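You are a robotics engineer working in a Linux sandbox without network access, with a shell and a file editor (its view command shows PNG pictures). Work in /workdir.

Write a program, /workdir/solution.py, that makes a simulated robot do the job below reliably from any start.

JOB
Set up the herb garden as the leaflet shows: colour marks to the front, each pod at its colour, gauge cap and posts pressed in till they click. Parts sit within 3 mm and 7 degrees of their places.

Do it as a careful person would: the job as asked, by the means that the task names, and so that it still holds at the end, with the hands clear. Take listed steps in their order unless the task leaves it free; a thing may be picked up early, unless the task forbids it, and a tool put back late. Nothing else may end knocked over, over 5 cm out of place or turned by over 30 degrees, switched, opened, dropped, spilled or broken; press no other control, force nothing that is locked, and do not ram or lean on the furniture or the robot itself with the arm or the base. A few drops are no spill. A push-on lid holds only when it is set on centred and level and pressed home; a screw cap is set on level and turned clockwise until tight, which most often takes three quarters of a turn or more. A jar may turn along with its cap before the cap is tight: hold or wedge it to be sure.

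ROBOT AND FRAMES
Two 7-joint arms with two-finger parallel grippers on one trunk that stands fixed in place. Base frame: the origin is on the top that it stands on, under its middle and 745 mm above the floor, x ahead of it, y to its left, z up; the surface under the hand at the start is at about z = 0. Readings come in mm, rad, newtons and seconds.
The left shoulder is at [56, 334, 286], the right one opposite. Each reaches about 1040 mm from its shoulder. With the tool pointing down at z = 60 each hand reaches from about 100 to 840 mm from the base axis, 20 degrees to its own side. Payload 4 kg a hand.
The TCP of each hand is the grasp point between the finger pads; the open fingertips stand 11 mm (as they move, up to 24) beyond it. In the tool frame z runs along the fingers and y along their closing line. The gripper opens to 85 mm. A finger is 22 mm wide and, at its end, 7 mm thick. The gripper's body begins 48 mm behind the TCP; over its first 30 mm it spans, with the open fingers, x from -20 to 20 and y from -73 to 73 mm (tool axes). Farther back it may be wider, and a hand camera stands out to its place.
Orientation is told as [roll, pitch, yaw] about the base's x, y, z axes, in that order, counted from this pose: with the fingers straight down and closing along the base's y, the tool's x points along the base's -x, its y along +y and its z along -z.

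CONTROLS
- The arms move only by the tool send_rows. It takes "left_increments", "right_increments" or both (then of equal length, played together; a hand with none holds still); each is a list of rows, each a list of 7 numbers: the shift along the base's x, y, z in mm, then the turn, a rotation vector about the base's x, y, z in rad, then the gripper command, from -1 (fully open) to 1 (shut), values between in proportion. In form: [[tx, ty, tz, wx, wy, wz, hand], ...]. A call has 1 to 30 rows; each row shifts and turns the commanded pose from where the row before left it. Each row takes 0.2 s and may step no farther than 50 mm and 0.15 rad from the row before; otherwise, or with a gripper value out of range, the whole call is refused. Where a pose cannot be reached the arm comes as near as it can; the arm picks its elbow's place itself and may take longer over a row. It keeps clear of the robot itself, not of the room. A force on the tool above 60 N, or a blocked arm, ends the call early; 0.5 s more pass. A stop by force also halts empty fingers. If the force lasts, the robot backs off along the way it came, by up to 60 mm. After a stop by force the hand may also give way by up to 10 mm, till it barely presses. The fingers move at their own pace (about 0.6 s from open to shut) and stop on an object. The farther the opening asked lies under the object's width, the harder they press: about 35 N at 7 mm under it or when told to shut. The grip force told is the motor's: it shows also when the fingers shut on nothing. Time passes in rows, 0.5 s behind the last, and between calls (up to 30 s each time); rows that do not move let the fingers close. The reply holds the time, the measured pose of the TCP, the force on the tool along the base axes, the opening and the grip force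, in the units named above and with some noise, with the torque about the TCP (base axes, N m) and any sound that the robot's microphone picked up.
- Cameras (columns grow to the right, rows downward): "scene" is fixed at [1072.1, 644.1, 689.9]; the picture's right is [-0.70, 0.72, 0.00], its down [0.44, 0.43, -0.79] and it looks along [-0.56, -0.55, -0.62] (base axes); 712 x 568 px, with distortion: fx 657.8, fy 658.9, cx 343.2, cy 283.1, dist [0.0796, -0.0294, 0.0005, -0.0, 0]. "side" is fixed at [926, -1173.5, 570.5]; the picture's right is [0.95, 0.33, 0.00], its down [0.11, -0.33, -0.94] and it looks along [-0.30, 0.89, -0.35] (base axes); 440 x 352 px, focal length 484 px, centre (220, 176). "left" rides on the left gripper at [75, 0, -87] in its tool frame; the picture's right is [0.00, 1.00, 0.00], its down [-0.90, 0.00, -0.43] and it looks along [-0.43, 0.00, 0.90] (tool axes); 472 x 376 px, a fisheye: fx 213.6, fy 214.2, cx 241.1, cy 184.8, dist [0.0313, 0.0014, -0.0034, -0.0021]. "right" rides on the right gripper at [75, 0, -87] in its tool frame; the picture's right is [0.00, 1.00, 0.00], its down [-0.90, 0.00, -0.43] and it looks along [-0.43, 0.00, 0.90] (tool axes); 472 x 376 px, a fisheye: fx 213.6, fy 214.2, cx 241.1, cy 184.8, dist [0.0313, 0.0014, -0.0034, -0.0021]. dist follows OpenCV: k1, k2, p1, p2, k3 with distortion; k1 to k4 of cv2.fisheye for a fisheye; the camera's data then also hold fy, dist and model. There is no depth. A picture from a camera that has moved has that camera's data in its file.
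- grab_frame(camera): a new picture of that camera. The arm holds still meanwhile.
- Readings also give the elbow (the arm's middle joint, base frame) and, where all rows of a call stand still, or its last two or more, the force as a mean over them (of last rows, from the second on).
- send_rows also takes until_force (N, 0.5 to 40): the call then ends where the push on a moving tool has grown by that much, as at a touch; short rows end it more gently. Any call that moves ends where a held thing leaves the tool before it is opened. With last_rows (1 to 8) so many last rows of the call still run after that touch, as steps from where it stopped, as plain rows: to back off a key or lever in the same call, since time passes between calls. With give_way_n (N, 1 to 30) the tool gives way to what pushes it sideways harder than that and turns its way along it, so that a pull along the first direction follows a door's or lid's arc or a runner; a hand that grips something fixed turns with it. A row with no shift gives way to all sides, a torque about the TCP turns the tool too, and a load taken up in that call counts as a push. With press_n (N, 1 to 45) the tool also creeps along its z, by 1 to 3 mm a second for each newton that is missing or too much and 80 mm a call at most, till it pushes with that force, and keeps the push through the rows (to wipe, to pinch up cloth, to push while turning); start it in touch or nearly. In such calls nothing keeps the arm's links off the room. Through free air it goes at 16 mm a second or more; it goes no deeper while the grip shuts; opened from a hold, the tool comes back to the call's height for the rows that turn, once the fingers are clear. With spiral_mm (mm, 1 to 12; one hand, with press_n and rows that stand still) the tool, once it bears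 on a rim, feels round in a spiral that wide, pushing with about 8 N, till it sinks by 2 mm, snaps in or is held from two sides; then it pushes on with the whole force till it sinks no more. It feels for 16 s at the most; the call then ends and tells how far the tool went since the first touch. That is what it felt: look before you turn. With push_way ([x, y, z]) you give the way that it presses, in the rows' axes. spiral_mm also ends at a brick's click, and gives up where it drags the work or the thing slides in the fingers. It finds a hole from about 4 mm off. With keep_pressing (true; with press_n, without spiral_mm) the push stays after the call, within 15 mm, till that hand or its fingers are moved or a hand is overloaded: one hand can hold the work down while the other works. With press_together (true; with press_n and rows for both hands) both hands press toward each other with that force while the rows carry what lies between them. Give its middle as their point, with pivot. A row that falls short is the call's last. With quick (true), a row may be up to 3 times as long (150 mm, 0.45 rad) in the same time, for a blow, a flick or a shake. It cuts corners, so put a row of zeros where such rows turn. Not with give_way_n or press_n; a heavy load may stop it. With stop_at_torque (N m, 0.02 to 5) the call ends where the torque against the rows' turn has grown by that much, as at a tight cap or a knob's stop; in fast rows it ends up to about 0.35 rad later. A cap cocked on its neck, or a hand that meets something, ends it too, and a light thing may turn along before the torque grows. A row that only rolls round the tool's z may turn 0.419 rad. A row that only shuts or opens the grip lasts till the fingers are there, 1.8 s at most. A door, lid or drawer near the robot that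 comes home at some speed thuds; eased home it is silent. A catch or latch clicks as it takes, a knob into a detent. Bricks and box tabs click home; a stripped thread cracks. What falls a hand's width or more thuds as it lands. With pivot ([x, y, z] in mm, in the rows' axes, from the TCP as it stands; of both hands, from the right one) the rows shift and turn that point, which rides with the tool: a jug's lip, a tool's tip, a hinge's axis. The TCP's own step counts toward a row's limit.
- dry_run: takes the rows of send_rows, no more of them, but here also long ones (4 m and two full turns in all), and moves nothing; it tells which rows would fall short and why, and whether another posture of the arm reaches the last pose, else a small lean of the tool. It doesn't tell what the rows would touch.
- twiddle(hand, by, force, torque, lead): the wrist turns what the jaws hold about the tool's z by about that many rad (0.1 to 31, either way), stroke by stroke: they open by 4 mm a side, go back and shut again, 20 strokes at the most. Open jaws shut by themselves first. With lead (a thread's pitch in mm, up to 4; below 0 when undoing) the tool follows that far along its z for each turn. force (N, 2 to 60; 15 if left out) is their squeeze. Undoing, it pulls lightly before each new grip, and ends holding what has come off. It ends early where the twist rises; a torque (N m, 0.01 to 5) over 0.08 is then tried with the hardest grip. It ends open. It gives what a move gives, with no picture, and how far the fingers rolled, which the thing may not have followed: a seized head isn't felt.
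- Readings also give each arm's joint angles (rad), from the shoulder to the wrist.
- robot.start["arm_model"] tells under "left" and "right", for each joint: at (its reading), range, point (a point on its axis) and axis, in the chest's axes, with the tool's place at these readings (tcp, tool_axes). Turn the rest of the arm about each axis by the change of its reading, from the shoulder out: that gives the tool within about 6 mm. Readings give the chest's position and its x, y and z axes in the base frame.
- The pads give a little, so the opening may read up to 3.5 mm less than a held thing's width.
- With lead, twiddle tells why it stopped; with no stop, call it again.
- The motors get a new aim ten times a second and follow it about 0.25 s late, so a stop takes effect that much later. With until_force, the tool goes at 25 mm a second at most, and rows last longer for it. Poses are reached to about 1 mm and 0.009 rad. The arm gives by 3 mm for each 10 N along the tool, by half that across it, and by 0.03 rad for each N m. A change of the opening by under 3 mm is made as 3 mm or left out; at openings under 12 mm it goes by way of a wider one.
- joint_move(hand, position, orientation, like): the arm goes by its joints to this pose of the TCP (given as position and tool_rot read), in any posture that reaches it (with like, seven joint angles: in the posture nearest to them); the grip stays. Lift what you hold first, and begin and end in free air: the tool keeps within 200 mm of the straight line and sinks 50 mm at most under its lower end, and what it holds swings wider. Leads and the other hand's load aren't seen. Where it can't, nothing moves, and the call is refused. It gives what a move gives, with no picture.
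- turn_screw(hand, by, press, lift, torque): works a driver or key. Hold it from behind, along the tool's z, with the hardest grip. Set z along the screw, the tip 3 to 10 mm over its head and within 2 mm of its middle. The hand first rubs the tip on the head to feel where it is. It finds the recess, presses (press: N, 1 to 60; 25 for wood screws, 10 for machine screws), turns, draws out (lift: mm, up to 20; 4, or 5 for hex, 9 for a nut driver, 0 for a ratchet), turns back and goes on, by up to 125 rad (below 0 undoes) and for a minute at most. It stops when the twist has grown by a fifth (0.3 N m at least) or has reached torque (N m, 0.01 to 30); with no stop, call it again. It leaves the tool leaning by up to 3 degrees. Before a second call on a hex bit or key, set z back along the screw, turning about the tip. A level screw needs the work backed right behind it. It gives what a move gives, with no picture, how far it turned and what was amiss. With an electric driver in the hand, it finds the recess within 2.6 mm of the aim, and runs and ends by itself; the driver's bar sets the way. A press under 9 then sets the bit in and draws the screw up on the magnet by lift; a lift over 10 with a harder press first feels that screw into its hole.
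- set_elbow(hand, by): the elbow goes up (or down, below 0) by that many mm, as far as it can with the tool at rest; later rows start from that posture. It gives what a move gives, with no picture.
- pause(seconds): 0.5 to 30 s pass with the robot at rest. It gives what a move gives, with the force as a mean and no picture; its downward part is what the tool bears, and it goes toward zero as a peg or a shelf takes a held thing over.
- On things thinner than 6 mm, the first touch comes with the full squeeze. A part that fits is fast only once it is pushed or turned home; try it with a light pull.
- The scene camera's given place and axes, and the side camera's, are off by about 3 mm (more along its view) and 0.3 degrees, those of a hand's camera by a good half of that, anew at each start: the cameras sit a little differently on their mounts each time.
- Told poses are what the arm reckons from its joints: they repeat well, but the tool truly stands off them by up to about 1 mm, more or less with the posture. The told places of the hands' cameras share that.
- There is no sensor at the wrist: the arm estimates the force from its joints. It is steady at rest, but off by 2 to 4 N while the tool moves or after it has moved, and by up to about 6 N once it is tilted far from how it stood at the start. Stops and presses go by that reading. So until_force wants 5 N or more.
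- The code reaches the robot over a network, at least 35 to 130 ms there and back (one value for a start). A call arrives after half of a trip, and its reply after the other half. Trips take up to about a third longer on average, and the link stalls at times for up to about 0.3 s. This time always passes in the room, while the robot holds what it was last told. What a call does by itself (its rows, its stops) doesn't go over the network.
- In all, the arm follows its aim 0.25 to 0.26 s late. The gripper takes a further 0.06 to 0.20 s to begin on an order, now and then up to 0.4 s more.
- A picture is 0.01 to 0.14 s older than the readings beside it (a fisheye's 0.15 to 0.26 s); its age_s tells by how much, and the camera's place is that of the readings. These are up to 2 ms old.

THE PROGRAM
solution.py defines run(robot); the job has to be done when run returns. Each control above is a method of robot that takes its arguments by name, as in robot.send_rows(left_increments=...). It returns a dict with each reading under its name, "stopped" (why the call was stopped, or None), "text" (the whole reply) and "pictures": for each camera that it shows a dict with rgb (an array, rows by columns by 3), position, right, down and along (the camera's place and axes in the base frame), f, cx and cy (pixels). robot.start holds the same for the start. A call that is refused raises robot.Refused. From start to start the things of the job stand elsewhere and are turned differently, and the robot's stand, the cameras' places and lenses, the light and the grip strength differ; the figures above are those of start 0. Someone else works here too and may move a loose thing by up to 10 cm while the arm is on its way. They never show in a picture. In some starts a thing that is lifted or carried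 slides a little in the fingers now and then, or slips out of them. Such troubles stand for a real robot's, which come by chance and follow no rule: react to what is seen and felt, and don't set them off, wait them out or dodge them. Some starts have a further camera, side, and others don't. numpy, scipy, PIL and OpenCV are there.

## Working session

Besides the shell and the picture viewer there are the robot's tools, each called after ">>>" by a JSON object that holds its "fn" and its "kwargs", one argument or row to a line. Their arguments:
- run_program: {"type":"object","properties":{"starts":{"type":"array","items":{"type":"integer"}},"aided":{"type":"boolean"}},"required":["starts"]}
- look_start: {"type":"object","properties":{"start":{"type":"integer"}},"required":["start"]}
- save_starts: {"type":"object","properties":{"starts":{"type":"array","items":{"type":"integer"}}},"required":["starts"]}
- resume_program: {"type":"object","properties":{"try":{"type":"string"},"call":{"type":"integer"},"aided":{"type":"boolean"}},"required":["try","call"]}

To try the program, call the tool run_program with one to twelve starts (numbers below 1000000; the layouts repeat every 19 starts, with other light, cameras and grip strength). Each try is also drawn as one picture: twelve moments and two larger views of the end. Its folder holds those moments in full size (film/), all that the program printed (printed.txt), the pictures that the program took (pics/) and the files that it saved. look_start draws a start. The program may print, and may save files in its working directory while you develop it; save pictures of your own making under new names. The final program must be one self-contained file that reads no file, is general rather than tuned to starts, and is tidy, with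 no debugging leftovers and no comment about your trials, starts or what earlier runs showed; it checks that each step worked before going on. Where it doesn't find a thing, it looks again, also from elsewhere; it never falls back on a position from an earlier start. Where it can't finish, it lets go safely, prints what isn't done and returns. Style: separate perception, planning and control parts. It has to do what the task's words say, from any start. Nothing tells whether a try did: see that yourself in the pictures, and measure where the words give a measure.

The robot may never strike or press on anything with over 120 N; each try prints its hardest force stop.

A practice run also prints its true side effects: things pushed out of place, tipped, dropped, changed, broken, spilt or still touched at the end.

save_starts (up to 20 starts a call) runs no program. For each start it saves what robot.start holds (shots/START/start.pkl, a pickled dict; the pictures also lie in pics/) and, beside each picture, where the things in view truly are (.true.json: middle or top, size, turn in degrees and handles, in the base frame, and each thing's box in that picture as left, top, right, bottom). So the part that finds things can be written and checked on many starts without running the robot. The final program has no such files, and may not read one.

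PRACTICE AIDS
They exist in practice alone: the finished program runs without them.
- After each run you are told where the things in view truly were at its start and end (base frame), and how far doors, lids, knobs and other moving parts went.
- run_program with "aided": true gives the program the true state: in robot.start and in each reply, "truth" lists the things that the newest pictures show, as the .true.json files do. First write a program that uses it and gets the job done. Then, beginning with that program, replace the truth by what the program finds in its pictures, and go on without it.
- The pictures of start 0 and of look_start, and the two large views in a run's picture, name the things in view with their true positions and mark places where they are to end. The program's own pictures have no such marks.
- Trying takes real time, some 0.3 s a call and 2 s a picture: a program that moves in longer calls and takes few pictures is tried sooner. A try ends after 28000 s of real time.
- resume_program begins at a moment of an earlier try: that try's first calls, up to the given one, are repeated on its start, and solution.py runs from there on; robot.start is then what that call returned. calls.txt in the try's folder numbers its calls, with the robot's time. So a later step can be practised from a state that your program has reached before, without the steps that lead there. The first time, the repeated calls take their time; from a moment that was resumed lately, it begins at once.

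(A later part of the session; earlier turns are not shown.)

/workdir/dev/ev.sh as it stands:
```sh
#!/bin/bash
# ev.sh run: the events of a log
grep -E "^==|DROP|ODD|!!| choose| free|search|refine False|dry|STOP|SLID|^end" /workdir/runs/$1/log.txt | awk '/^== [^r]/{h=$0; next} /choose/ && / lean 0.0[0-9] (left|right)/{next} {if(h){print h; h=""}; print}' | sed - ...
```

>>> {"fn": "run_program", "kwargs": {
  "starts": [53,55,63,68,72,75,59,61,62,64,70,73],
  "aided": true
}}

```text
start 53: the program ran to its end; ended at 568 s after 437 calls; force stops 0; side effects: none; picture: runs/021_start53/film.png
truly, at the start (base frame, mm): herb garden tank middle [552.0, 26.0, 35.0], turned 94.0 degrees; planting deck middle [479.0, -385.0, 24.0], turned -179.0 degrees; level float middle [393.0, 339.0, 51.0], turned 91.0 degrees; pod basket middle [651.0, 266.0, 27.0], turned 91.0 degrees; basil pod middle [522.0, 340.0, 31.0], turned 91.0 degrees; pod dome middle [650.0, 416.0, 26.0], turned 91.0 degrees; pod basket middle [587.0, 266.0, 27.0], turned 91.0 degrees; chive pod middle [650.0, 341.0, 31.0], turned 91.0 degrees; pod dome middle [586.0, 416.0, 26.0], turned 91.0 degrees; pod basket middle [523.0, 265.0, 27.0], turned 91.0 degrees; dill pod middle [458.0, 339.0, 31.0], turned 91.0 degrees; pod dome middle [522.0, 415.0, 26.0], turned 91.0 degrees; pod basket middle [459.0, 264.0, 27.0], turned 91.0 degrees; chilli pod middle [586.0, 341.0, 31.0], turned 91.0 degrees; pod dome middle [458.0, 414.0, 26.0], turned 91.0 degrees; grow lamp middle [505.0, -270.0, 28.0], turned -179.0 degrees
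truly, at the end (base frame, mm): herb garden tank middle [551.0, 27.0, 35.0], turned 94.0 degrees; planting deck middle [552.0, 26.0, 74.0], turned 94.0 degrees; level float middle [552.0, 27.0, 53.0], turned 65.0 degrees; pod basket middle [560.0, -78.0, 61.0], turned 67.0 degrees; basil pod middle [559.0, -77.0, 68.0], turned 50.0 degrees; pod dome middle [560.0, -78.0, 92.0], turned 34.0 degrees; pod basket middle [555.0, -21.0, 61.0], turned 38.0 degrees; chive pod middle [556.0, -21.0, 68.0], turned 39.0 degrees; pod dome middle [556.0, -21.0, 92.0], turned 25.0 degrees; pod basket middle [548.0, 72.0, 61.0], turned 35.0 degrees; dill pod middle [548.0, 72.0, 68.0], turned 65.0 degrees; pod dome middle [548.0, 72.0, 92.0], turned 18.0 degrees; pod basket middle [545.0, 130.0, 61.0], turned 71.0 degrees; chilli pod middle [544.0, 130.0, 68.0], turned 73.0 degrees; pod dome middle [545.0, 131.0, 92.0], turned 47.0 degrees; grow lamp middle [551.0, 27.0, 225.0], turned -86.0 degrees
t567.5 The herb garden is set up.

start 55: the program ran to its end; ended at 602 s after 488 calls; force stops 0; side effects: none; picture: runs/021_start55/film.png
truly, at the start (base frame, mm): herb garden tank middle [493.0, -17.0, 35.0], turned 49.0 degrees; planting deck middle [481.0, -386.0, 24.0], turned 178.0 degrees; level float middle [393.0, 329.0, 51.0], turned 96.0 degrees; pod basket middle [656.0, 279.0, 27.0], turned 96.0 degrees; basil pod middle [522.0, 341.0, 31.0], turned 96.0 degrees; pod dome middle [642.0, 428.0, 26.0], turned 96.0 degrees; pod basket middle [592.0, 273.0, 27.0], turned 96.0 degrees; chive pod middle [649.0, 354.0, 31.0], turned 96.0 degrees; pod dome middle [578.0, 422.0, 26.0], turned 96.0 degrees; pod basket middle [529.0, 267.0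, 27.0], turned 96.0 degrees; dill pod middle [458.0, 335.0, 31.0], turned 96.0 degrees; pod dome middle [514.0, 416.0, 26.0], turned 96.0 degrees; pod basket middle [465.0, 260.0, 27.0], turned 96.0 degrees; chilli pod middle [585.0, 347.0, 31.0], turned 96.0 degrees; pod dome middle [451.0, 410.0, 26.0], turned 96.0 degrees; grow lamp middle [536.0, -247.0, 28.0], turned 5.0 degrees
truly, at the end (base frame, mm): herb garden tank middle [491.0, -13.0, 35.0], turned 47.0 degrees; planting deck middle [491.0, -13.0, 74.0], turned 47.0 degrees; level float middle [490.0, -12.0, 53.0], turned 53.0 degrees; pod basket middle [460.0, -47.0, 61.0], turned -6.0 degrees; basil pod middle [421.0, -90.0, 68.0], turned 8.0 degrees; pod dome middle [421.0, -89.0, 92.0], turned -12.0 degrees; pod basket middle [523.0, 22.0, 61.0], turned 68.0 degrees; chive pod middle [459.0, -48.0, 68.0], turned -6.0 degrees; pod dome middle [460.0, -47.0, 92.0], turned -23.0 degrees; pod basket middle [421.0, -89.0, 61.0], turned 56.0 degrees; dill pod middle [523.0, 22.0, 68.0], turned 53.0 degrees; pod dome middle [523.0, 22.0, 92.0], turned 113.0 degrees; pod basket middle [561.0, 63.0, 61.0], turned 83.0 degrees; chilli pod middle [561.0, 63.0, 68.0], turned 68.0 degrees; pod dome middle [561.0, 63.0, 92.0], turned 83.0 degrees; grow lamp middle [491.0, -12.0, 225.0], turned 47.0 degrees
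t541.6 Setback: the left arm was stopped on its way.
t549.2 Setback: the lamp slipped out of the fingers.
t602.4 The herb garden is set up.

start 63: the program ran to its end; ended at 590 s after 462 calls; force stops 0; side effects: none; picture: runs/021_start63/film.png
truly, at the start (base frame, mm): herb garden tank middle [499.0, 14.0, 35.0], turned 129.0 degrees; planting deck middle [489.0, -395.0, 24.0], turned -176.0 degrees; level float middle [388.0, 345.0, 51.0], turned 90.0 degrees; pod basket middle [645.0, 270.0, 27.0], turned 90.0 degrees; basil pod middle [517.0, 345.0, 31.0], turned 90.0 degrees; pod dome middle [645.0, 420.0, 26.0], turned 90.0 degrees; pod basket middle [581.0, 270.0, 27.0], turned 90.0 degrees; chive pod middle [645.0, 345.0, 31.0], turned 90.0 degrees; pod dome middle [581.0, 420.0, 26.0], turned 90.0 degrees; pod basket middle [517.0, 270.0, 27.0], turned 90.0 degrees; dill pod middle [453.0, 345.0, 31.0], turned 90.0 degrees; pod dome middle [517.0, 420.0, 26.0], turned 90.0 degrees; pod basket middle [453.0, 270.0, 27.0], turned 90.0 degrees; chilli pod middle [581.0, 345.0, 31.0], turned 90.0 degrees; pod dome middle [446.0, 411.0, 26.0], turned -22.0 degrees; grow lamp middle [522.0, -253.0, 28.0], turned 15.0 degrees
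truly, at the end (base frame, mm): herb garden tank middle [492.0, 9.0, 35.0], turned 128.0 degrees; planting deck middle [491.0, 9.0, 74.0], turned 128.0 degrees; level float middle [492.0, 9.0, 53.0], turned 53.0 degrees; pod basket middle [556.0, -72.0, 61.0], turned 72.0 degrees; basil pod middle [556.0, -71.0, 68.0], turned 71.0 degrees; pod dome middle [462.0, 46.0, 92.0], turned 53.0 degrees; pod basket middle [521.0, -27.0, 61.0], turned 68.0 degrees; chive pod middle [521.0, -28.0, 68.0], turned 52.0 degrees; pod dome middle [521.0, -27.0, 92.0], turned 39.0 degrees; pod basket middle [462.0, 46.0, 61.0], turned 69.0 degrees; dill pod middle [462.0, 45.0, 68.0], turned 52.0 degrees; pod dome middle [556.0, -72.0, 92.0], turned 50.0 degrees; pod basket middle [426.0, 91.0, 61.0], turned 70.0 degrees; chilli pod middle [427.0, 91.0, 68.0], turned 55.0 degrees; pod dome middle [426.0, 92.0, 92.0], turned -109.0 degrees; grow lamp middle [493.0, 9.0, 225.0], turned 128.0 degrees
t589.7 The herb garden is set up.

start 68: the program ran to its end; ended at 536 s after 464 calls; force stops 0; side effects: none; picture: runs/021_start68/film.png
truly, at the start (base frame, mm): herb garden tank middle [520.0, -17.0, 35.0], turned -147.0 degrees; planting deck middle [501.0, -366.0, 24.0], turned -178.0 degrees; level float middle [392.0, 327.0, 51.0], turned 93.0 degrees; pod basket middle [653.0, 267.0, 27.0], turned 93.0 degrees; basil pod middle [521.0, 335.0, 31.0], turned 93.0 degrees; pod dome middle [644.0, 417.0, 26.0], turned 93.0 degrees; pod basket middle [589.0, 263.0, 27.0], turned 93.0 degrees; chive pod middle [648.0, 342.0, 31.0], turned 93.0 degrees; pod dome middle [580.0, 413.0, 26.0], turned 93.0 degrees; pod basket middle [525.0, 260.0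, 27.0], turned 93.0 degrees; dill pod middle [457.0, 331.0, 31.0], turned 93.0 degrees; pod dome middle [516.0, 410.0, 26.0], turned 93.0 degrees; pod basket middle [461.0, 256.0, 27.0], turned 93.0 degrees; chilli pod middle [584.0, 338.0, 31.0], turned 93.0 degrees; pod dome middle [452.0, 406.0, 26.0], turned 93.0 degrees; grow lamp middle [524.0, -249.0, 28.0], turned -178.0 degrees
truly, at the end (base frame, mm): herb garden tank middle [520.0, -17.0, 35.0], turned -147.0 degrees; planting deck middle [520.0, -17.0, 74.0], turned -147.0 degrees; level float middle [520.0, -17.0, 53.0], turned 56.0 degrees; pod basket middle [607.0, 40.0, 61.0], turned 64.0 degrees; basil pod middle [606.0, 40.0, 68.0], turned 76.0 degrees; pod dome middle [607.0, 40.0, 93.0], turned 75.0 degrees; pod basket middle [559.0, 9.0, 61.0], turned 98.0 degrees; chive pod middle [559.0, 10.0, 68.0], turned 83.0 degrees; pod dome middle [559.0, 9.0, 92.0], turned 98.0 degrees; pod basket middle [480.0, -43.0, 61.0], turned 95.0 degrees; dill pod middle [479.0, -43.0, 68.0], turned 48.0 degrees; pod dome middle [480.0, -43.0, 92.0], turned 95.0 degrees; pod basket middle [432.0, -74.0, 61.0], turned 67.0 degrees; chilli pod middle [431.0, -74.0, 68.0], turned 52.0 degrees; pod dome middle [432.0, -74.0, 92.0], turned 7.0 degrees; grow lamp middle [520.0, -17.0, 225.0], turned -147.0 degrees
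t416.9 Setback: the post is not where it was.
t535.9 The herb garden is set up.

start 72: the program ran to its end; ended at 609 s after 461 calls; force stops 0; side effects: none; picture: runs/021_start72/film.png
truly, at the start (base frame, mm): herb garden tank middle [552.0, 26.0, 35.0], turned 94.0 degrees; planting deck middle [479.0, -385.0, 24.0], turned -179.0 degrees; level float middle [393.0, 339.0, 51.0], turned 91.0 degrees; pod basket middle [651.0, 266.0, 27.0], turned 91.0 degrees; basil pod middle [522.0, 340.0, 31.0], turned 91.0 degrees; pod dome middle [650.0, 416.0, 26.0], turned 91.0 degrees; pod basket middle [587.0, 266.0, 27.0], turned 91.0 degrees; chive pod middle [650.0, 341.0, 31.0], turned 91.0 degrees; pod dome middle [586.0, 416.0, 26.0], turned 91.0 degrees; pod basket middle [523.0, 265.0, 27.0], turned 91.0 degrees; dill pod middle [458.0, 339.0, 31.0], turned 91.0 degrees; pod dome middle [522.0, 415.0, 26.0], turned 91.0 degrees; pod basket middle [459.0, 264.0, 27.0], turned 91.0 degrees; chilli pod middle [586.0, 341.0, 31.0], turned 91.0 degrees; pod dome middle [458.0, 414.0, 26.0], turned 91.0 degrees; grow lamp middle [505.0, -270.0, 28.0], turned -179.0 degrees
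truly, at the end (base frame, mm): herb garden tank middle [549.0, 17.0, 35.0], turned 89.0 degrees; planting deck middle [549.0, 17.0, 74.0], turned 89.0 degrees; level float middle [549.0, 18.0, 53.0], turned 59.0 degrees; pod basket middle [548.0, -88.0, 61.0], turned 59.0 degrees; basil pod middle [549.0, -88.0, 68.0], turned 44.0 degrees; pod dome middle [548.0, -88.0, 92.0], turned 33.0 degrees; pod basket middle [549.0, -30.0, 61.0], turned 30.0 degrees; chive pod middle [549.0, -30.0, 68.0], turned 30.0 degrees; pod dome middle [549.0, -30.0, 92.0], turned 13.0 degrees; pod basket middle [551.0, 64.0, 61.0], turned 34.0 degrees; dill pod middle [549.0, 64.0, 68.0], turned 65.0 degrees; pod dome middle [551.0, 64.0, 92.0], turned 12.0 degrees; pod basket middle [550.0, 120.0, 61.0], turned 68.0 degrees; chilli pod middle [550.0, 121.0, 68.0], turned 69.0 degrees; pod dome middle [550.0, 120.0, 92.0], turned 44.0 degrees; grow lamp middle [549.0, 16.0, 225.0], turned -91.0 degrees
t609.0 The herb garden is set up.

start 75: the program ran to its end; ended at 520 s after 435 calls; force stops 0; side effects: none; picture: runs/021_start75/film.png
truly, at the start (base frame, mm): herb garden tank middle [524.0, -35.0, 35.0], turned -161.0 degrees; planting deck middle [488.0, -337.0, 24.0], turned 178.0 degrees; level float middle [397.0, 350.0, 51.0], turned 85.0 degrees; pod basket middle [647.0, 253.0, 27.0], turned 85.0 degrees; basil pod middle [526.0, 339.0, 31.0], turned 85.0 degrees; pod dome middle [659.0, 403.0, 26.0], turned 85.0 degrees; pod basket middle [583.0, 259.0, 27.0], turned 85.0 degrees; chive pod middle [653.0, 328.0, 31.0], turned 85.0 degrees; pod dome middle [596.0, 408.0, 26.0], turned 85.0 degrees; pod basket middle [519.0, 264.0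, 27.0], turned 85.0 degrees; dill pod middle [462.0, 344.0, 31.0], turned 85.0 degrees; pod dome middle [532.0, 413.0, 26.0], turned 85.0 degrees; pod basket middle [451.0, 252.0, 27.0], turned 93.0 degrees; chilli pod middle [589.0, 333.0, 31.0], turned 85.0 degrees; pod dome middle [468.0, 419.0, 26.0], turned 85.0 degrees; grow lamp middle [521.0, -223.0, 28.0], turned 178.0 degrees
truly, at the end (base frame, mm): herb garden tank middle [520.0, -32.0, 35.0], turned -161.0 degrees; planting deck middle [520.0, -32.0, 74.0], turned -161.0 degrees; level float middle [520.0, -32.0, 53.0], turned 43.0 degrees; pod basket middle [619.0, 1.0, 61.0], turned 58.0 degrees; basil pod middle [619.0, 2.0, 68.0], turned 58.0 degrees; pod dome middle [619.0, 1.0, 92.0], turned 74.0 degrees; pod basket middle [564.0, -17.0, 61.0], turned 74.0 degrees; chive pod middle [564.0, -17.0, 68.0], turned 73.0 degrees; pod dome middle [564.0, -17.0, 92.0], turned 89.0 degrees; pod basket middle [476.0, -47.0, 61.0], turned 59.0 degrees; dill pod middle [476.0, -47.0, 68.0], turned 44.0 degrees; pod dome middle [476.0, -47.0, 92.0], turned 89.0 degrees; pod basket middle [421.0, -66.0, 61.0], turned 65.0 degrees; chilli pod middle [420.0, -65.0, 68.0], turned 42.0 degrees; pod dome middle [421.0, -66.0, 92.0], turned 58.0 degrees; grow lamp middle [520.0, -32.0, 225.0], turned -161.0 degrees
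t519.7 The herb garden is set up.

start 59: the program ran to its end; ended at 604 s after 480 calls; force stops 0; side effects: none; picture: runs/021_start59/film.png
truly, at the start (base frame, mm): herb garden tank middle [525.0, -80.0, 35.0], turned -89.0 degrees; planting deck middle [494.0, -478.0, 24.0], turned 177.0 degrees; level float middle [394.0, 253.0, 51.0], turned 89.0 degrees; pod basket middle [650.0, 175.0, 27.0], turned 89.0 degrees; basil pod middle [523.0, 251.0, 31.0], turned 89.0 degrees; pod dome middle [652.0, 325.0, 26.0], turned 89.0 degrees; pod basket middle [586.0, 176.0, 27.0], turned 89.0 degrees; chive pod middle [651.0, 250.0, 31.0], turned 89.0 degrees; pod dome middle [588.0, 326.0, 26.0], turned 89.0 degrees; pod basket middle [522.0, 177.0, 27.0], turned 89.0 degrees; dill pod middle [459.0, 252.0, 31.0], turned 89.0 degrees; pod dome middle [524.0, 326.0, 26.0], turned 89.0 degrees; pod basket middle [458.0, 177.0, 27.0], turned 89.0 degrees; chilli pod middle [587.0, 251.0, 31.0], turned 89.0 degrees; pod dome middle [460.0, 327.0, 26.0], turned 89.0 degrees; grow lamp middle [528.0, -365.0, 28.0], turned 177.0 degrees
truly, at the end (base frame, mm): herb garden tank middle [527.0, -79.0, 35.0], turned -89.0 degrees; planting deck middle [528.0, -78.0, 74.0], turned -89.0 degrees; level float middle [527.0, -79.0, 53.0], turned 47.0 degrees; pod basket middle [526.0, 26.0, 61.0], turned 74.0 degrees; basil pod middle [525.0, 25.0, 68.0], turned 44.0 degrees; pod dome middle [527.0, 27.0, 92.0], turned 28.0 degrees; pod basket middle [527.0, -32.0, 61.0], turned 31.0 degrees; chive pod middle [527.0, -31.0, 68.0], turned 31.0 degrees; pod dome middle [527.0, -32.0, 92.0], turned 14.0 degrees; pod basket middle [528.0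, -126.0, 61.0], turned 35.0 degrees; dill pod middle [528.0, -127.0, 68.0], turned 61.0 degrees; pod dome middle [528.0, -126.0, 92.0], turned 14.0 degrees; pod basket middle [529.0, -183.0, 61.0], turned 46.0 degrees; chilli pod middle [529.0, -183.0, 68.0], turned 31.0 degrees; pod dome middle [529.0, -183.0, 92.0], turned 136.0 degrees; grow lamp middle [528.0, -79.0, 225.0], turned -89.0 degrees
t604.4 Not sure: the cap was not heard to click.

start 61: the program ran to its end; ended at 1019 s after 809 calls; force stops 0; side effects: none; picture: runs/021_start61/film.png
truly, at the start (base frame, mm): herb garden tank middle [517.0, 72.0, 35.0], turned 23.0 degrees; planting deck middle [495.0, -329.0, 24.0], turned 174.0 degrees; level float middle [392.0, 349.0, 51.0], turned 94.0 degrees; pod basket middle [654.0, 293.0, 27.0], turned 94.0 degrees; basil pod middle [521.0, 358.0, 31.0], turned 94.0 degrees; pod dome middle [643.0, 442.0, 26.0], turned 94.0 degrees; pod basket middle [590.0, 288.0, 27.0], turned 94.0 degrees; chive pod middle [648.0, 367.0, 31.0], turned 94.0 degrees; pod dome middle [579.0, 438.0, 26.0], turned 94.0 degrees; pod basket middle [526.0, 283.0, 27.0], turned 94.0 degrees; dill pod middle [457.0, 353.0, 31.0], turned 94.0 degrees; pod dome middle [515.0, 433.0, 26.0], turned 94.0 degrees; pod basket middle [462.0, 279.0, 27.0], turned 94.0 degrees; chilli pod middle [585.0, 363.0, 31.0], turned 94.0 degrees; pod dome middle [451.0, 428.0, 26.0], turned 94.0 degrees; grow lamp middle [535.0, -217.0, 28.0], turned 174.0 degrees
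truly, at the end (base frame, mm): herb garden tank middle [515.0, 60.0, 35.0], turned 23.0 degrees; planting deck middle [515.0, 59.0, 74.0], turned 23.0 degrees; level float middle [514.0, 59.0, 53.0], turned 58.0 degrees; pod basket middle [420.0, 18.0, 61.0], turned 53.0 degrees; basil pod middle [420.0, 18.0, 68.0], turned 68.0 degrees; pod dome middle [420.0, 19.0, 92.0], turned 76.0 degrees; pod basket middle [472.0, 40.0, 61.0], turned 87.0 degrees; chive pod middle [472.0, 41.0, 68.0], turned 72.0 degrees; pod dome middle [472.0, 40.0, 92.0], turned 87.0 degrees; pod basket middle [558.0, 76.0, 61.0], turned 87.0 degrees; dill pod middle [558.0, 77.0, 68.0], turned 42.0 degrees; pod dome middle [557.0, 77.0, 92.0], turned 87.0 degrees; pod basket middle [610.0, 98.0, 61.0], turned 83.0 degrees; chilli pod middle [610.0, 99.0, 68.0], turned 84.0 degrees; pod dome middle [610.0, 98.0, 92.0], turned 58.0 degrees; grow lamp middle [523.0, 54.0, 181.0], turned -154.0 degrees
t568.4 Setback: the post is not where it was.
t760.9 Setback: no post is to be seen.
t1019.1 Not sure: the post is not plainly seen at its place.

start 62: the program ran to its end; ended at 583 s after 467 calls; force stops 0; side effects: none; picture: runs/021_start62/film.png
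truly, at the start (base frame, mm): herb garden tank middle [551.0, -6.0, 35.0], turned 110.0 degrees; planting deck middle [468.0, -392.0, 24.0], turned -180.0 degrees; level float middle [389.0, 347.0, 51.0], turned 92.0 degrees; pod basket middle [649.0, 283.0, 27.0], turned 92.0 degrees; basil pod middle [517.0, 353.0, 31.0], turned 92.0 degrees; pod dome middle [642.0, 433.0, 26.0], turned 92.0 degrees; pod basket middle [585.0, 280.0, 27.0], turned 92.0 degrees; chive pod middle [645.0, 358.0, 31.0], turned 92.0 degrees; pod dome middle [578.0, 430.0, 26.0], turned 92.0 degrees; pod basket middle [521.0, 278.0, 27.0], turned 92.0 degrees; dill pod middle [454.0, 350.0, 31.0], turned 92.0 degrees; pod dome middle [514.0, 428.0, 26.0], turned 92.0 degrees; pod basket middle [457.0, 275.0, 27.0], turned 92.0 degrees; chilli pod middle [581.0, 355.0, 31.0], turned 92.0 degrees; pod dome middle [450.0, 425.0, 26.0], turned 92.0 degrees; grow lamp middle [495.0, -277.0, 28.0], turned -180.0 degrees
truly, at the end (base frame, mm): herb garden tank middle [549.0, -2.0, 35.0], turned 110.0 degrees; planting deck middle [549.0, -2.0, 74.0], turned 110.0 degrees; level float middle [549.0, -3.0, 53.0], turned 53.0 degrees; pod basket middle [584.0, -99.0, 61.0], turned 60.0 degrees; basil pod middle [583.0, -99.0, 68.0], turned 60.0 degrees; pod dome middle [565.0, -46.0, 92.0], turned 53.0 degrees; pod basket middle [565.0, -46.0, 61.0], turned 53.0 degrees; chive pod middle [565.0, -45.0, 68.0], turned 53.0 degrees; pod dome middle [584.0, -99.0, 92.0], turned 43.0 degrees; pod basket middle [533.0, 42.0, 61.0], turned 53.0 degrees; dill pod middle [534.0, 43.0, 68.0], turned 38.0 degrees; pod dome middle [533.0, 42.0, 92.0], turned 36.0 degrees; pod basket middle [513.0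, 96.0, 61.0], turned 68.0 degrees; chilli pod middle [513.0, 97.0, 68.0], turned 69.0 degrees; pod dome middle [513.0, 96.0, 92.0], turned 68.0 degrees; grow lamp middle [549.0, -3.0, 225.0], turned -70.0 degrees
t236.7 Setback: the basket is not where it was.
t582.7 The herb garden is set up.

start 64: the program ran to its end; ended at 500 s after 430 calls; force stops 0; side effects: none; picture: runs/021_start64/film.png
truly, at the start (base frame, mm): herb garden tank middle [526.0, 151.0, 35.0], turned 13.0 degrees; planting deck middle [491.0, -243.0, 24.0], turned -179.0 degrees; level float middle [385.0, 448.0, 51.0], turned 89.0 degrees; pod basket middle [640.0, 369.0, 27.0], turned 89.0 degrees; basil pod middle [514.0, 446.0, 31.0], turned 89.0 degrees; pod dome middle [643.0, 519.0, 26.0], turned 89.0 degrees; pod basket middle [580.0, 348.0, 27.0], turned -98.0 degrees; chive pod middle [642.0, 444.0, 31.0], turned 89.0 degrees; pod dome middle [579.0, 520.0, 26.0], turned 89.0 degrees; pod basket middle [512.0, 371.0, 27.0], turned 89.0 degrees; dill pod middle [450.0, 447.0, 31.0], turned 89.0 degrees; pod dome middle [515.0, 521.0, 26.0], turned 89.0 degrees; pod basket middle [448.0, 372.0, 27.0], turned 89.0 degrees; chilli pod middle [578.0, 445.0, 31.0], turned 89.0 degrees; pod dome middle [451.0, 522.0, 26.0], turned 89.0 degrees; grow lamp middle [516.0, -128.0, 28.0], turned -179.0 degrees
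truly, at the end (base frame, mm): herb garden tank middle [526.0, 151.0, 35.0], turned 13.0 degrees; planting deck middle [526.0, 152.0, 74.0], turned 13.0 degrees; level float middle [526.0, 152.0, 53.0], turned 45.0 degrees; pod basket middle [481.0, 141.0, 61.0], turned 42.0 degrees; basil pod middle [425.0, 127.0, 68.0], turned 59.0 degrees; pod dome middle [425.0, 128.0, 92.0], turned 73.0 degrees; pod basket middle [425.0, 128.0, 61.0], turned -133.0 degrees; chive pod middle [481.0, 140.0, 68.0], turned 74.0 degrees; pod dome middle [481.0, 140.0, 92.0], turned 88.0 degrees; pod basket middle [571.0, 163.0, 61.0], turned 70.0 degrees; dill pod middle [570.0, 163.0, 68.0], turned 41.0 degrees; pod dome middle [571.0, 163.0, 92.0], turned 89.0 degrees; pod basket middle [627.0, 175.0, 61.0], turned 57.0 degrees; chilli pod middle [627.0, 176.0, 68.0], turned 57.0 degrees; pod dome middle [627.0, 175.0, 92.0], turned 57.0 degrees; grow lamp middle [526.0, 151.0, 225.0], turned -167.0 degrees
t499.8 The herb garden is set up.

start 70: the program ran to its end; ended at 558 s after 440 calls; force stops 0; side effects: none; picture: runs/021_start70/film.png
truly, at the start (base frame, mm): herb garden tank middle [535.0, -106.0, 35.0], turned 84.0 degrees; planting deck middle [483.0, -500.0, 24.0], turned -177.0 degrees; level float middle [388.0, 245.0, 51.0], turned 90.0 degrees; pod basket middle [645.0, 170.0, 27.0], turned 90.0 degrees; basil pod middle [517.0, 245.0, 31.0], turned 90.0 degrees; pod dome middle [645.0, 320.0, 26.0], turned 90.0 degrees; pod basket middle [581.0, 170.0, 27.0], turned 90.0 degrees; chive pod middle [645.0, 245.0, 31.0], turned 90.0 degrees; pod dome middle [581.0, 320.0, 26.0], turned 90.0 degrees; pod basket middle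 [517.0, 170.0, 27.0], turned 90.0 degrees; dill pod middle [453.0, 245.0, 31.0], turned 90.0 degrees; pod dome middle [517.0, 320.0, 26.0], turned 90.0 degrees; pod basket middle [439.0, 148.0, 27.0], turned 11.0 degrees; chilli pod middle [581.0, 245.0, 31.0], turned 90.0 degrees; pod dome middle [444.0, 301.0, 26.0], turned 102.0 degrees; grow lamp middle [407.0, -392.0, 28.0], turned -3.0 degrees
truly, at the end (base frame, mm): herb garden tank middle [535.0, -106.0, 35.0], turned 84.0 degrees; planting deck middle [535.0, -106.0, 74.0], turned 83.0 degrees; level float middle [536.0, -106.0, 53.0], turned 53.0 degrees; pod basket middle [541.0, -59.0, 61.0], turned 24.0 degrees; basil pod middle [523.0, -209.0, 68.0], turned 55.0 degrees; pod dome middle [523.0, -209.0, 92.0], turned 34.0 degrees; pod basket middle [548.0, -2.0, 61.0], turned 68.0 degrees; chive pod middle [529.0, -152.0, 68.0], turned 27.0 degrees; pod dome middle [529.0, -151.0, 93.0], turned 27.0 degrees; pod basket middle [523.0, -209.0, 61.0], turned 55.0 degrees; dill pod middle [541.0, -60.0, 68.0], turned 69.0 degrees; pod dome middle [541.0, -59.0, 92.0], turned 8.0 degrees; pod basket middle [529.0, -152.0, 61.0], turned -7.0 degrees; chilli pod middle [547.0, -2.0, 68.0], turned 68.0 degrees; pod dome middle [548.0, -2.0, 92.0], turned 81.0 degrees; grow lamp middle [535.0, -107.0, 225.0], turned 83.0 degrees
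t558.3 The herb garden is set up.

start 73: the program ran to its end; ended at 524 s after 441 calls; force stops 0; side effects: none; picture: runs/021_start73/film.png
truly, at the start (base frame, mm): herb garden tank middle [370.0, -380.0, 35.0], turned 135.0 degrees; planting deck middle [88.0, -629.0, 24.0], turned 134.0 degrees; level float middle [523.0, -25.0, 51.0], turned 47.0 degrees; pod basket middle [660.0, -256.0, 27.0], turned 47.0 degrees; basil pod middle [617.0, -113.0, 31.0], turned 47.0 degrees; pod dome middle [762.0, -146.0, 26.0], turned 47.0 degrees; pod basket middle [613.0, -212.0, 27.0], turned 47.0 degrees; chive pod middle [711.0, -201.0, 31.0], turned 47.0 degrees; pod dome middle [715.0, -102.0, 26.0], turned 47.0 degrees; pod basket middle [578.0, -156.0, 27.0], turned -64.0 degrees; dill pod middle [570.0, -70.0, 31.0], turned 47.0 degrees; pod dome middle [668.0, -59.0, 26.0], turned 47.0 degrees; pod basket middle [519.0, -125.0, 27.0], turned 47.0 degrees; chilli pod middle [664.0, -157.0, 31.0], turned 47.0 degrees; pod dome middle [622.0, -15.0, 26.0], turned 47.0 degrees; grow lamp middle [190.0, -569.0, 28.0], turned 134.0 degrees
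truly, at the end (base frame, mm): herb garden tank middle [370.0, -380.0, 35.0], turned 135.0 degrees; planting deck middle [370.0, -380.0, 74.0], turned 135.0 degrees; level float middle [370.0, -380.0, 53.0], turned 2.0 degrees; pod basket middle [404.0, -413.0, 61.0], turned 5.0 degrees; basil pod middle [445.0, -455.0, 68.0], turned 20.0 degrees; pod dome middle [297.0, -306.0, 92.0], turned 153.0 degrees; pod basket middle [444.0, -453.0, 61.0], turned 20.0 degrees; chive pod middle [404.0, -413.0, 68.0], turned 19.0 degrees; pod dome middle [337.0, -347.0, 92.0], turned 33.0 degrees; pod basket middle [337.0, -347.0, 61.0], turned -124.0 degrees; dill pod middle [338.0, -348.0, 68.0], turned 16.0 degrees; pod dome middle [444.0, -453.0, 92.0], turned 35.0 degrees; pod basket middle [297.0, -306.0, 61.0], turned 3.0 degrees; chilli pod middle [297.0, -305.0, 68.0], turned 61.0 degrees; pod dome middle [404.0, -413.0, 92.0], turned -12.0 degrees; grow lamp middle [370.0, -380.0, 225.0], turned 135.0 degrees
t207.8 Setback: the basket is not where it was.
t524.2 The herb garden is set up.
```

```bash
cd /workdir && W=200 dev/ev.sh 021_start61; awk '/== post 148.5/{f=1} f' runs/021_start61/log.txt | sed -E 's/  +/ /g; s/\[ /[/g' | cut -c1-170 | head -60
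```

```text
 search, missing then ['green pod', 'purple pod', 'yellow pod', 'red pod', 'basket', 'dome', 'float', 'post']
 search, missing then []
== deck 0 t68.0
 ODD tank [518, 63, 35] yaw 24.0 tilt 0 true - belief [-0. -9. -0.]
 ODD deck [517, 62, 74] yaw 24.0 tilt 0 true - belief [-1. -10. -0.]
== yellow pod 47.0 t322.1
== red pod 104.0 t342.5
== dome 104.0 t429.3
 ODD basket [557, 76, 61] yaw 87.0 tilt 0 true - belief [-4. -6. 0.]
 ODD dome [557, 77, 92] yaw 87.0 tilt 0 true - belief [-4. -5. -0.]
 ODD basket [610, 98, 61] yaw 83.0 tilt 0 true - belief [-3. -7. 0.]
 ODD red pod [609, 99, 68] yaw 84.0 tilt 0 true - belief [-4. -6. -0.]
 ODD dome [610, 98, 92] yaw 58.0 tilt 0 true - belief [-3. -7. -0.]
== post -148.5 t471.0
 search, missing then ['post']
== post 148.5 t559.0
 refine False post edge 0.27 [386.5 423.7 4. ] yaw -0.00 tilt [1. 1.]
!! Setback: the post is not where it was.
== recover t568.4
     11  search, missing then ['post']
 search garden, missing then ['post']
== post 148.5 t760.9
      2  choose 0
!! Setback: no post is to be seen.
== recover t760.9
     10  search, missing then ['post']
 search, missing then []
== post 148.5 t943.6
== review t982.7
== lamp 0 t988.5
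 ODD lamp [521, 56, 187] yaw -155.0 tilt 16 true - belief [6. -3. -38.]
!! Not sure: the post is not plainly seen at its place.
end t1019.1 joints [0.89 0.94 0.75 2.16 0.38 1.72 2.72] [0.97 0.94 1.13 1.96 0.58 1.69 2.36]
== post 148.5 t559.0 cpu 61
 choose 122 post [387. 424. 92.] lean 0.00 left pitch 0.0 cost 0.9 to [652. 117. 52.] lean 0.00
 #421 t568.4 l n12 d[-47.2 -54.3 -133.6] w[-0. 2. 1371.] -> [386.2, 356.5, 233.0] F[-0.3 -0.2 0. ] o85.2/0.0 
 pic 129 left #422
 refine False post edge 0.27 [386.5 423.7 4. ] yaw -0.00 tilt [1. 1.]
!! Setback: the post is not where it was.
== recover t568.4
 saved state 17 at call 422
 #424 t571.4 l n10 d[117.5 -302.9 50.4] w[0. -2. -1118.] -> [503.8, 52.9, 283.5] F[-0.6 0. 1. ] o85.2/0.0 
 pic 130 left #425
 pic 131 scene #426
 garden True 0.85/0.83/965 [514.8 59.6 0.1] yaw 23.08 tilt [-0. -0.]
 #428 t574.8 l n10 d[-82.2 309.5 -0.1] w[-0. 0. -375.] -> [421.4, 363.6, 284.4] F[-2.1 -1.7 -1.3] o85.2/0.1 
 pic 132 left #429
 #431 t577.0 l n6 d[-35.6 130.7 0. ] w[-0. -0. 377.] -> [386.2, 493.9, 284.1] F[0.7 -1.2 0.1] o85.2/0.0 
 pic 133 left #432
 #434 t578.9 l n5 d[-119.1 34.7 0. ] w[0. -0. 300.] -> [267.6, 529.1, 283.4] F[-0.6 -0.9 -1.7] o85.2/0.1 
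 pic 134 left #435
 #437 t581.6 l n9 d[69.5 -255.8 0. ] w[0. 0. -977.] -> [336.7, 273.1, 283.4] F[0. -1.7 -2.3] o85.2/0.1 
 pic 135 left #438
 pic 136 scene #439
 search, missing then ['post']
 #441 t590.6 l n10 d[278.5 -202.2 -10.4] w[0. 0. -223.] -> [614.8, 70.6, 273.2] F[-2. -1.2 -0.5] o85.2/0.0 
 pic 137 left #442
 #444 t592.5 l n5 d[1.6 119.7 0. ] w[-0. -0. 191.] -> [616.7, 190.4, 274.0] F[-0.1 -1.2 -2. ] o85.2/0.0 
 pic 138 left #445
 pic 139 scene #446
 garden True 0.92/0.88/892 [515.1 59.8 0.1] yaw 23.09 tilt [0. 0.]
 seated False post colour None edge [0.04, 0.13, -0.02] 0.24/0.19/190 [146.4 0.3 52.1] yaw 0.00 tilt [12. -2.]
 #448 t595.4 l n7 d[-10.8 -185. 10.4] w[0. 0. -289.] -> [605.7, 5.3, 283.5] F[-1.3 0.6 -1.6] o85.2/0.0 
 pic 140 left #449
 #451 t597.4 l n5 d[56.1 118.8 0. ] w[-0. -0. 207.] -> [661.8, 124.9, 284.0] F[-0.9 -1.4 -0.2] o85.2/0.0 
 pic 141 left #452
 #454 t599.4 l n6 d[-99.6 93.3 0. ] w[-0. -0. 107.] -> [562.1, 218.1, 284.2] F[0.4 -1.4 -2.1] o85.2/0.0 
 pic 142 left #455
 #456 t601.8 r n8 d[77. -234.3 83.9] w[0. -0. -695.] -> [434.7, -410.3, 366.7] F[-0.1 0.7 -0.5] o85.2/0.1 
 #458 t604.0 l n7 d[-91.9 -194.4 0. ] w[0. 0. -421.] -> [470.1, 22.8, 283.3] F[-1.5 0.3 0.9] o85.2/0.0 
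 pic 143 left #459
 pic 144 scene #460
 refine True lamp edge 0.79 [534.7 -217.4 18.8] yaw 174.38 tilt [0. 2.]
 search, missing then ['post']
 #462 t612.8 l n5 d[-116.4 -26.9 0. ] w[0. 0. -207.] -> [353.6, -3.7, 284.2] F[0.2 0.2 -2.1] o85.2/0.1 
 pic 145 left #463
 #465 t614.9 l n6 d[88.4 103.8 0. ] w[-0. -0. 305.] -> [442.4, 100.1, 283.7] F[-0.7 -1.6 -0.9] o85.2/0.0 
 pic 146 left #466
 #468 t617.0 l n6 d[-96.9 131.9 0. ] w[-0. -0. 204.] -> [345.4, 232.1, 283.6] F[0. -2.1 -0.6] o85.2/0.0 
 pic 147 left #469
 #471 t619.5 l n8 d[-134. -166.9 40. ] w[0. 0. -714.] -> [211.4, 64.9, 324.0] F[0.8 0. -1.3] o85.2/0.0 
 pic 148 left #472
 pic 149 scene #473
 search, missing then ['post']
 #475 t627.8 r n9 d[242.1 146.4 -83.9] w[-0. 0. 316.] -> [676.3, -263.4, 281.5] F[0.4 -0.5 -0.1] o85.2/0.0 
 pic 150 right #476
 #478 t630.0 r n6 d[-30.7 133.7 0. ] w[-0. 0. 222.] -> [646.4, -129.6, 282.1] F[0.2 -0.6 -0.3] o85.2/0.1 
 pic 151 right #479
 #481 t632.1 r n6 d[-164.3 1.6 0. ] w[-0. -0. 120.] -> [481.6, -129.0, 282.0] F[-1. 0.2 0.2] o85.2/0.1 
 pic 152 right #482
 #484 t634.4 r n7 d[47.9 -208.8 0. ] w[0. -0. -462.] -> [529.3, -338.5, 282.4] F[-1.4 0.8 0.8] o85.2/0.0 
 pic 153 right #485
 pic 154 scene #486
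```

```bash
cd /workdir && awk '/== cap/{f=1} /== basket/{f=0} f' runs/021_start59/log.txt | sed -E 's/  +/ /g; s/\[ /[/g' | cut -c1-190 | head -90
```

```text
== cap 0 t148.0 cpu 31
 choose 114 cap [659. -487. 26.] lean 0.00 right pitch 0.0 cost 1.0 to [528. -79. 70.] lean 0.00
 #95 t151.7 r n11 d[195.3 -135. -244.4] w[-2. -4. 1227.] -> [624.4, -544.0, 120.7] F[2. -0.7 -0.1] o85.1/0.0 
 pic 33 right #96
 refine True cap edge 0.73 [658.6 -488.1 4. ] yaw 0.00 tilt [0. -1.]
 #98 t153.3 r n4 d[33.1 57.3 -31.3] w[0. 0. 0.] -> [657.8, -487.0, 89.9] F[0.8 -0.5 0.5] o46.4/0.0 
 pic 34 right #99
 refine True cap edge 0.67 [657.6 -488.1 4.1] yaw 0.00 tilt [-1. 1.]
 #100 t155.7 r n8 d[0. 0. -38.3] w[0. 0. 0.] {'until_force': 8.0} -> [657.9, -486.9, 50.7] F[1. -0.5 0.7] o46.4/0.0 
 #101 t157.3 r n1 d[0. 0. 0.] w[0. 0. 0.] -> [658.1, -486.6, 52.1] F[1.4 0. 1.3] o32.3/36.9 
 #102 t158.5 r n3 d[0. 0. 25.] w[0. 0. 0.] -> [657.3, -487.2, 76.0] F[-1.6 -0.6 -2.5] o32.3/36.8 
 #103 t162.1 l n15 d[-94.4 489.5 222. ] w[-0. 4. -76.] -> [432.3, 412.4, 366.3] F[0.2 -1.1 0.1] o26.9/0.0 
 #105 t166.0 r n16 d[-130.9 410.7 91.2] w[-3. 1. 798.] -> [526.7, -75.7, 167.3] F[0.2 -0.2 0.6] o32.3/36.9 
 pic 35 right #106
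 pic 36 scene #107
 held 0.55 moved [0.1 -0.2 -0. ] [0. 0. -0.]
 garden True 0.86/0.84/718 [527.5 -79.1 0.2] yaw -89.25 tilt [0. 0.]
 #108 t167.9 r n2 d[0.2 -1.1 -9.8] w[-0. -0. -0.] -> [526.9, -77.1, 156.8] F[-0.6 -0.8 0.5] o32.3/36.8 
 #109 t168.8 r n2 d[0.3 -0.3 -2.5] w[-0. 0. 0.] -> [526.9, -77.0, 155.2] F[0.5 -0.2 0.5] o32.3/37.2 
 #110 t170.0 r n2 d[0.3 -0.3 -1.4] w[-0. 0. 0.] -> [527.6, -77.5, 154.3] F[-0.5 -0.7 -0.4] o32.3/36.8 
 part in tank frame [-0. 0.4 106.1] yaw 134.91 tilt [-2. -1.] 0.37
 #111 t172.6 r n9 d[0. 0. -41.1] w[0. 0. 0.] {'until_force': 8.0} -> [527.3, -77.5, 119.1] F[1.3 -1.8 1.4] o32.3/37.2 TOUCH 
 part in tank frame [0. -0. 70.9] yaw 134.91 tilt [-3. 1.] 1.0
 #112 t173.6 r n1 d[0. 0. 0.] w[0. 0. 0.] -> [527.3, -77.5, 119.0] F[1.6 -1.4 0.4] o41.3/0.1 
 #113 t174.7 r n3 d[0. 0. 42.1] w[0. 0. 0.] -> [526.9, -77.7, 161.2] F[0. -1.1 -0.7] o41.3/0.0 
 pic 37 right #114
 garden True 0.82/0.78/764 [527.2 -79. 0.5] yaw -89.30 tilt [-0. 0.]
 #115 t176.2 r n1 d[0. 0. 0.] w[0. 0. 0.] -> [526.8, -77.3, 161.2] F[-0.2 -1.3 -0.7] o0.0/21.2 
 #117 t177.5 r n3 d[-0.1 -1.4 -9.9] w[2. 0. -6.] -> [527.1, -78.9, 150.8] F[0.5 -2.5 -0.1] o0.0/21.1 
 #118 t179.1 r n4 d[0. 0. -17.] w[0. 0. 0.] {'until_force': 8.0} -> [527.5, -78.6, 140.5] F[0.7 -0.1 0.1] o0.0/21.0 TOUCH {'heard': 'snap'}
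 #119 t180.3 r n3 d[0. 0. -7.] w[0. 0. 0.] -> [527.2, -79.2, 139.8] F[-2.3 -2.5 9.6] o0.0/27.1 
 #120 t181.5 r n3 d[-0.3 -0.4 -7. ] w[0. 0. 0.] -> [527.2, -79.2, 139.7] F[-7.3 -5.4 22.2] o0.0/27.9 
 #121 t182.7 r n3 d[-1.1 -0.8 -7. ] w[0. 0. 0.] -> [527.1, -79.3, 139.7] F[-7.8 -6. 31.1] o0.0/28.1 
 #122 t183.8 r n3 d[-1.2 -0.9 -6.9] w[0. 0. 0.] -> [527.0, -79.3, 139.6] F[-7.3 -6.3 42.1] o0.0/28.4 
 #123 t184.8 r n2 d[-1.1 -0.9 -3.6] w[0. 0. 0.] -> [527.0, -79.4, 139.5] F[-8.7 -6.4 48.4] o0.0/28.0 
 #124 t185.6 r n1 d[-1.3 -1. -2. ] w[0. 0. 0.] -> [526.9, -79.4, 139.5] F[-7.9 -5.7 51.1] o0.0/27.7 
 #125 t187.2 r n5 d[5. 4. 36.4] w[0. 0. 0.] -> [527.0, -79.4, 144.3] F[0.2 -1.3 0. ] o0.0/20.9 
 #126 t188.2 r n2 d[0. 0. 25.] w[0. 0. 0.] -> [527.0, -79.0, 169.4] F[-0.5 -1. -1.2] o0.0/21.2 
 pic 38 right #127
 garden True 0.80/0.78/686 [527.7 -79.1 0.1] yaw -89.28 tilt [0. -0.]
 #128 t189.3 r n1 d[0. 0. 0.] w[0. 0. 0.] -> [527.1, -79.0, 169.0] F[-0.6 -1. -1.3] o0.0/20.9 
 #130 t190.6 r n3 d[0.2 -0.5 -17.7] w[-0. 0. -8.] -> [527.0, -80.1, 151.2] F[0. -0.5 0. ] o0.0/21.1 
 #131 t191.6 r n2 d[0.4 0.7 -0.3] w[0. -0. 0.] -> [527.3, -79.2, 151.5] F[0.1 -0.5 -0.5] o0.0/21.3 
 #132 t193.1 r n4 d[0. 0. -17.] w[0. 0. 0.] {'until_force': 8.0} -> [527.5, -79.2, 140.2] F[0.7 -2.6 0.9] o0.0/27.6 TOUCH 
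 #133 t194.2 r n3 d[0. 0. -7.] w[0. 0. 0.] -> [527.7, -79.1, 140.1] F[-2.8 -4.8 12.3] o0.0/27.9 
 #134 t195.4 r n3 d[-0.4 -0.7 -7. ] w[0. 0. 0.] -> [527.7, -79.1, 140.0] F[-6.8 -7.1 24.2] o0.0/28.1 
 #135 t196.6 r n3 d[-1. -1.1 -7. ] w[0. 0. 0.] -> [527.6, -79.2, 139.9] F[-8.2 -6.5 33.2] o0.0/27.9 
 #136 t197.8 r n3 d[-1.2 -1. -6.2] w[0. 0. 0.] -> [527.5, -79.2, 139.9] F[-8.6 -7.6 44.5] o0.0/28.6 
 #137 t198.8 r n2 d[-1.3 -1.1 -2.8] w[0. 0. 0.] -> [527.4, -79.3, 139.8] F[-6.9 -6.3 46.7] o0.0/27.9 
 #138 t199.6 r n1 d[-1. -0.9 -2.2] w[0. 0. 0.] -> [527.4, -79.3, 139.8] F[-7.8 -6.1 51.4] o0.0/27.7 
 #139 t201.2 r n5 d[5. 4.8 35.3] w[0. 0. 0.] -> [528.0, -78.4, 143.8] F[-0.1 -1.2 -0.7] o0.0/21.1 
 #140 t202.2 r n2 d[0. 0. 25.] w[0. 0. 0.] -> [528.3, -78.9, 168.4] F[1.9 -0.2 -0.6] o0.0/21.0 
 pic 39 right #141
 garden True 0.83/0.82/684 [527.5 -79.4 -0.2] yaw -89.29 tilt [0. 0.]
 #142 t203.2 r n1 d[0. 0. 0.] w[0. 0. 0.] -> [528.4, -78.9, 168.0] F[1.7 -0.1 -0.4] o0.0/21.2 
 #144 t204.6 r n3 d[0. -0.2 -17.7] w[0. -0. -9.] -> [528.3, -78.7, 150.3] F[0.2 -0.7 -0.7] o0.0/21.2 
 #145 t205.5 r n2 d[-0.6 -0.4 0.1] w[0. 0. 0.] -> [527.0, -79.4, 150.4] F[-0.1 -1.8 -0.6] o0.0/21.3 
 #146 t207.1 r n4 d[0. 0. -17.] w[0. 0. 0.] {'until_force': 8.0} -> [527.1, -79.0, 140.1] F[-1.4 -0.7 1.3] o0.0/27.8 TOUCH 
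 #147 t208.3 r n3 d[0. 0. -7.] w[0. 0. 0.] -> [527.1, -79.0, 140.0] F[-4.8 -2.8 12.3] o0.0/27.8 
 #148 t209.5 r n3 d[-0.7 -0.4 -7. ] w[0. 0. 0.] -> [527.1, -79.0, 139.9] F[-7.9 -4. 23.7] o0.0/27.6 
 #149 t210.7 r n3 d[-1.2 -0.6 -7. ] w[0. 0. 0.] -> [527.0, -79.1, 139.8] F[-8.3 -4.7 33.2] o0.0/28.0 
 #150 t211.9 r n3 d[-1.2 -0.7 -6.2] w[0. 0. 0.] -> [526.9, -79.1, 139.8] F[-9.3 -5.8 44.2] o0.0/27.8 
 #151 t212.8 r n2 d[-1.4 -0.9 -2.9] w[0. 0. 0.] -> [526.8, -79.1, 139.7] F[-8.9 -6.1 48.8] o0.0/27.7 
 #152 t213.6 r n1 d[-1.3 -0.9 -2. ] w[0. 0. 0.] -> [526.7, -79.2, 139.7] F[-9.4 -5.7 51.8] o0.0/27.5 
 #153 t215.2 r n5 d[5.9 3.5 35.2] w[0. 0. 0.] -> [527.3, -79.1, 143.1] F[0.5 0.8 -0.9] o0.0/21.4 
 #154 t216.2 r n2 d[0. 0. 25.] w[0. 0. 0.] -> [527.6, -79.3, 168.3] F[1. -1.7 -1.2] o0.0/21.3 
 pic 40 right #155
 pic 41 scene #156
 garden True 0.85/0.83/681 [528. -79.1 -0.2] yaw -89.29 tilt [0. 0.]
 seated True cap colour 1.0 edge [0.56, 0.41] 0.85/0.75/99 [-0.1 0.5 70.2] yaw 135.00 tilt [1. -6.]
 saved state 3 at call 156
```

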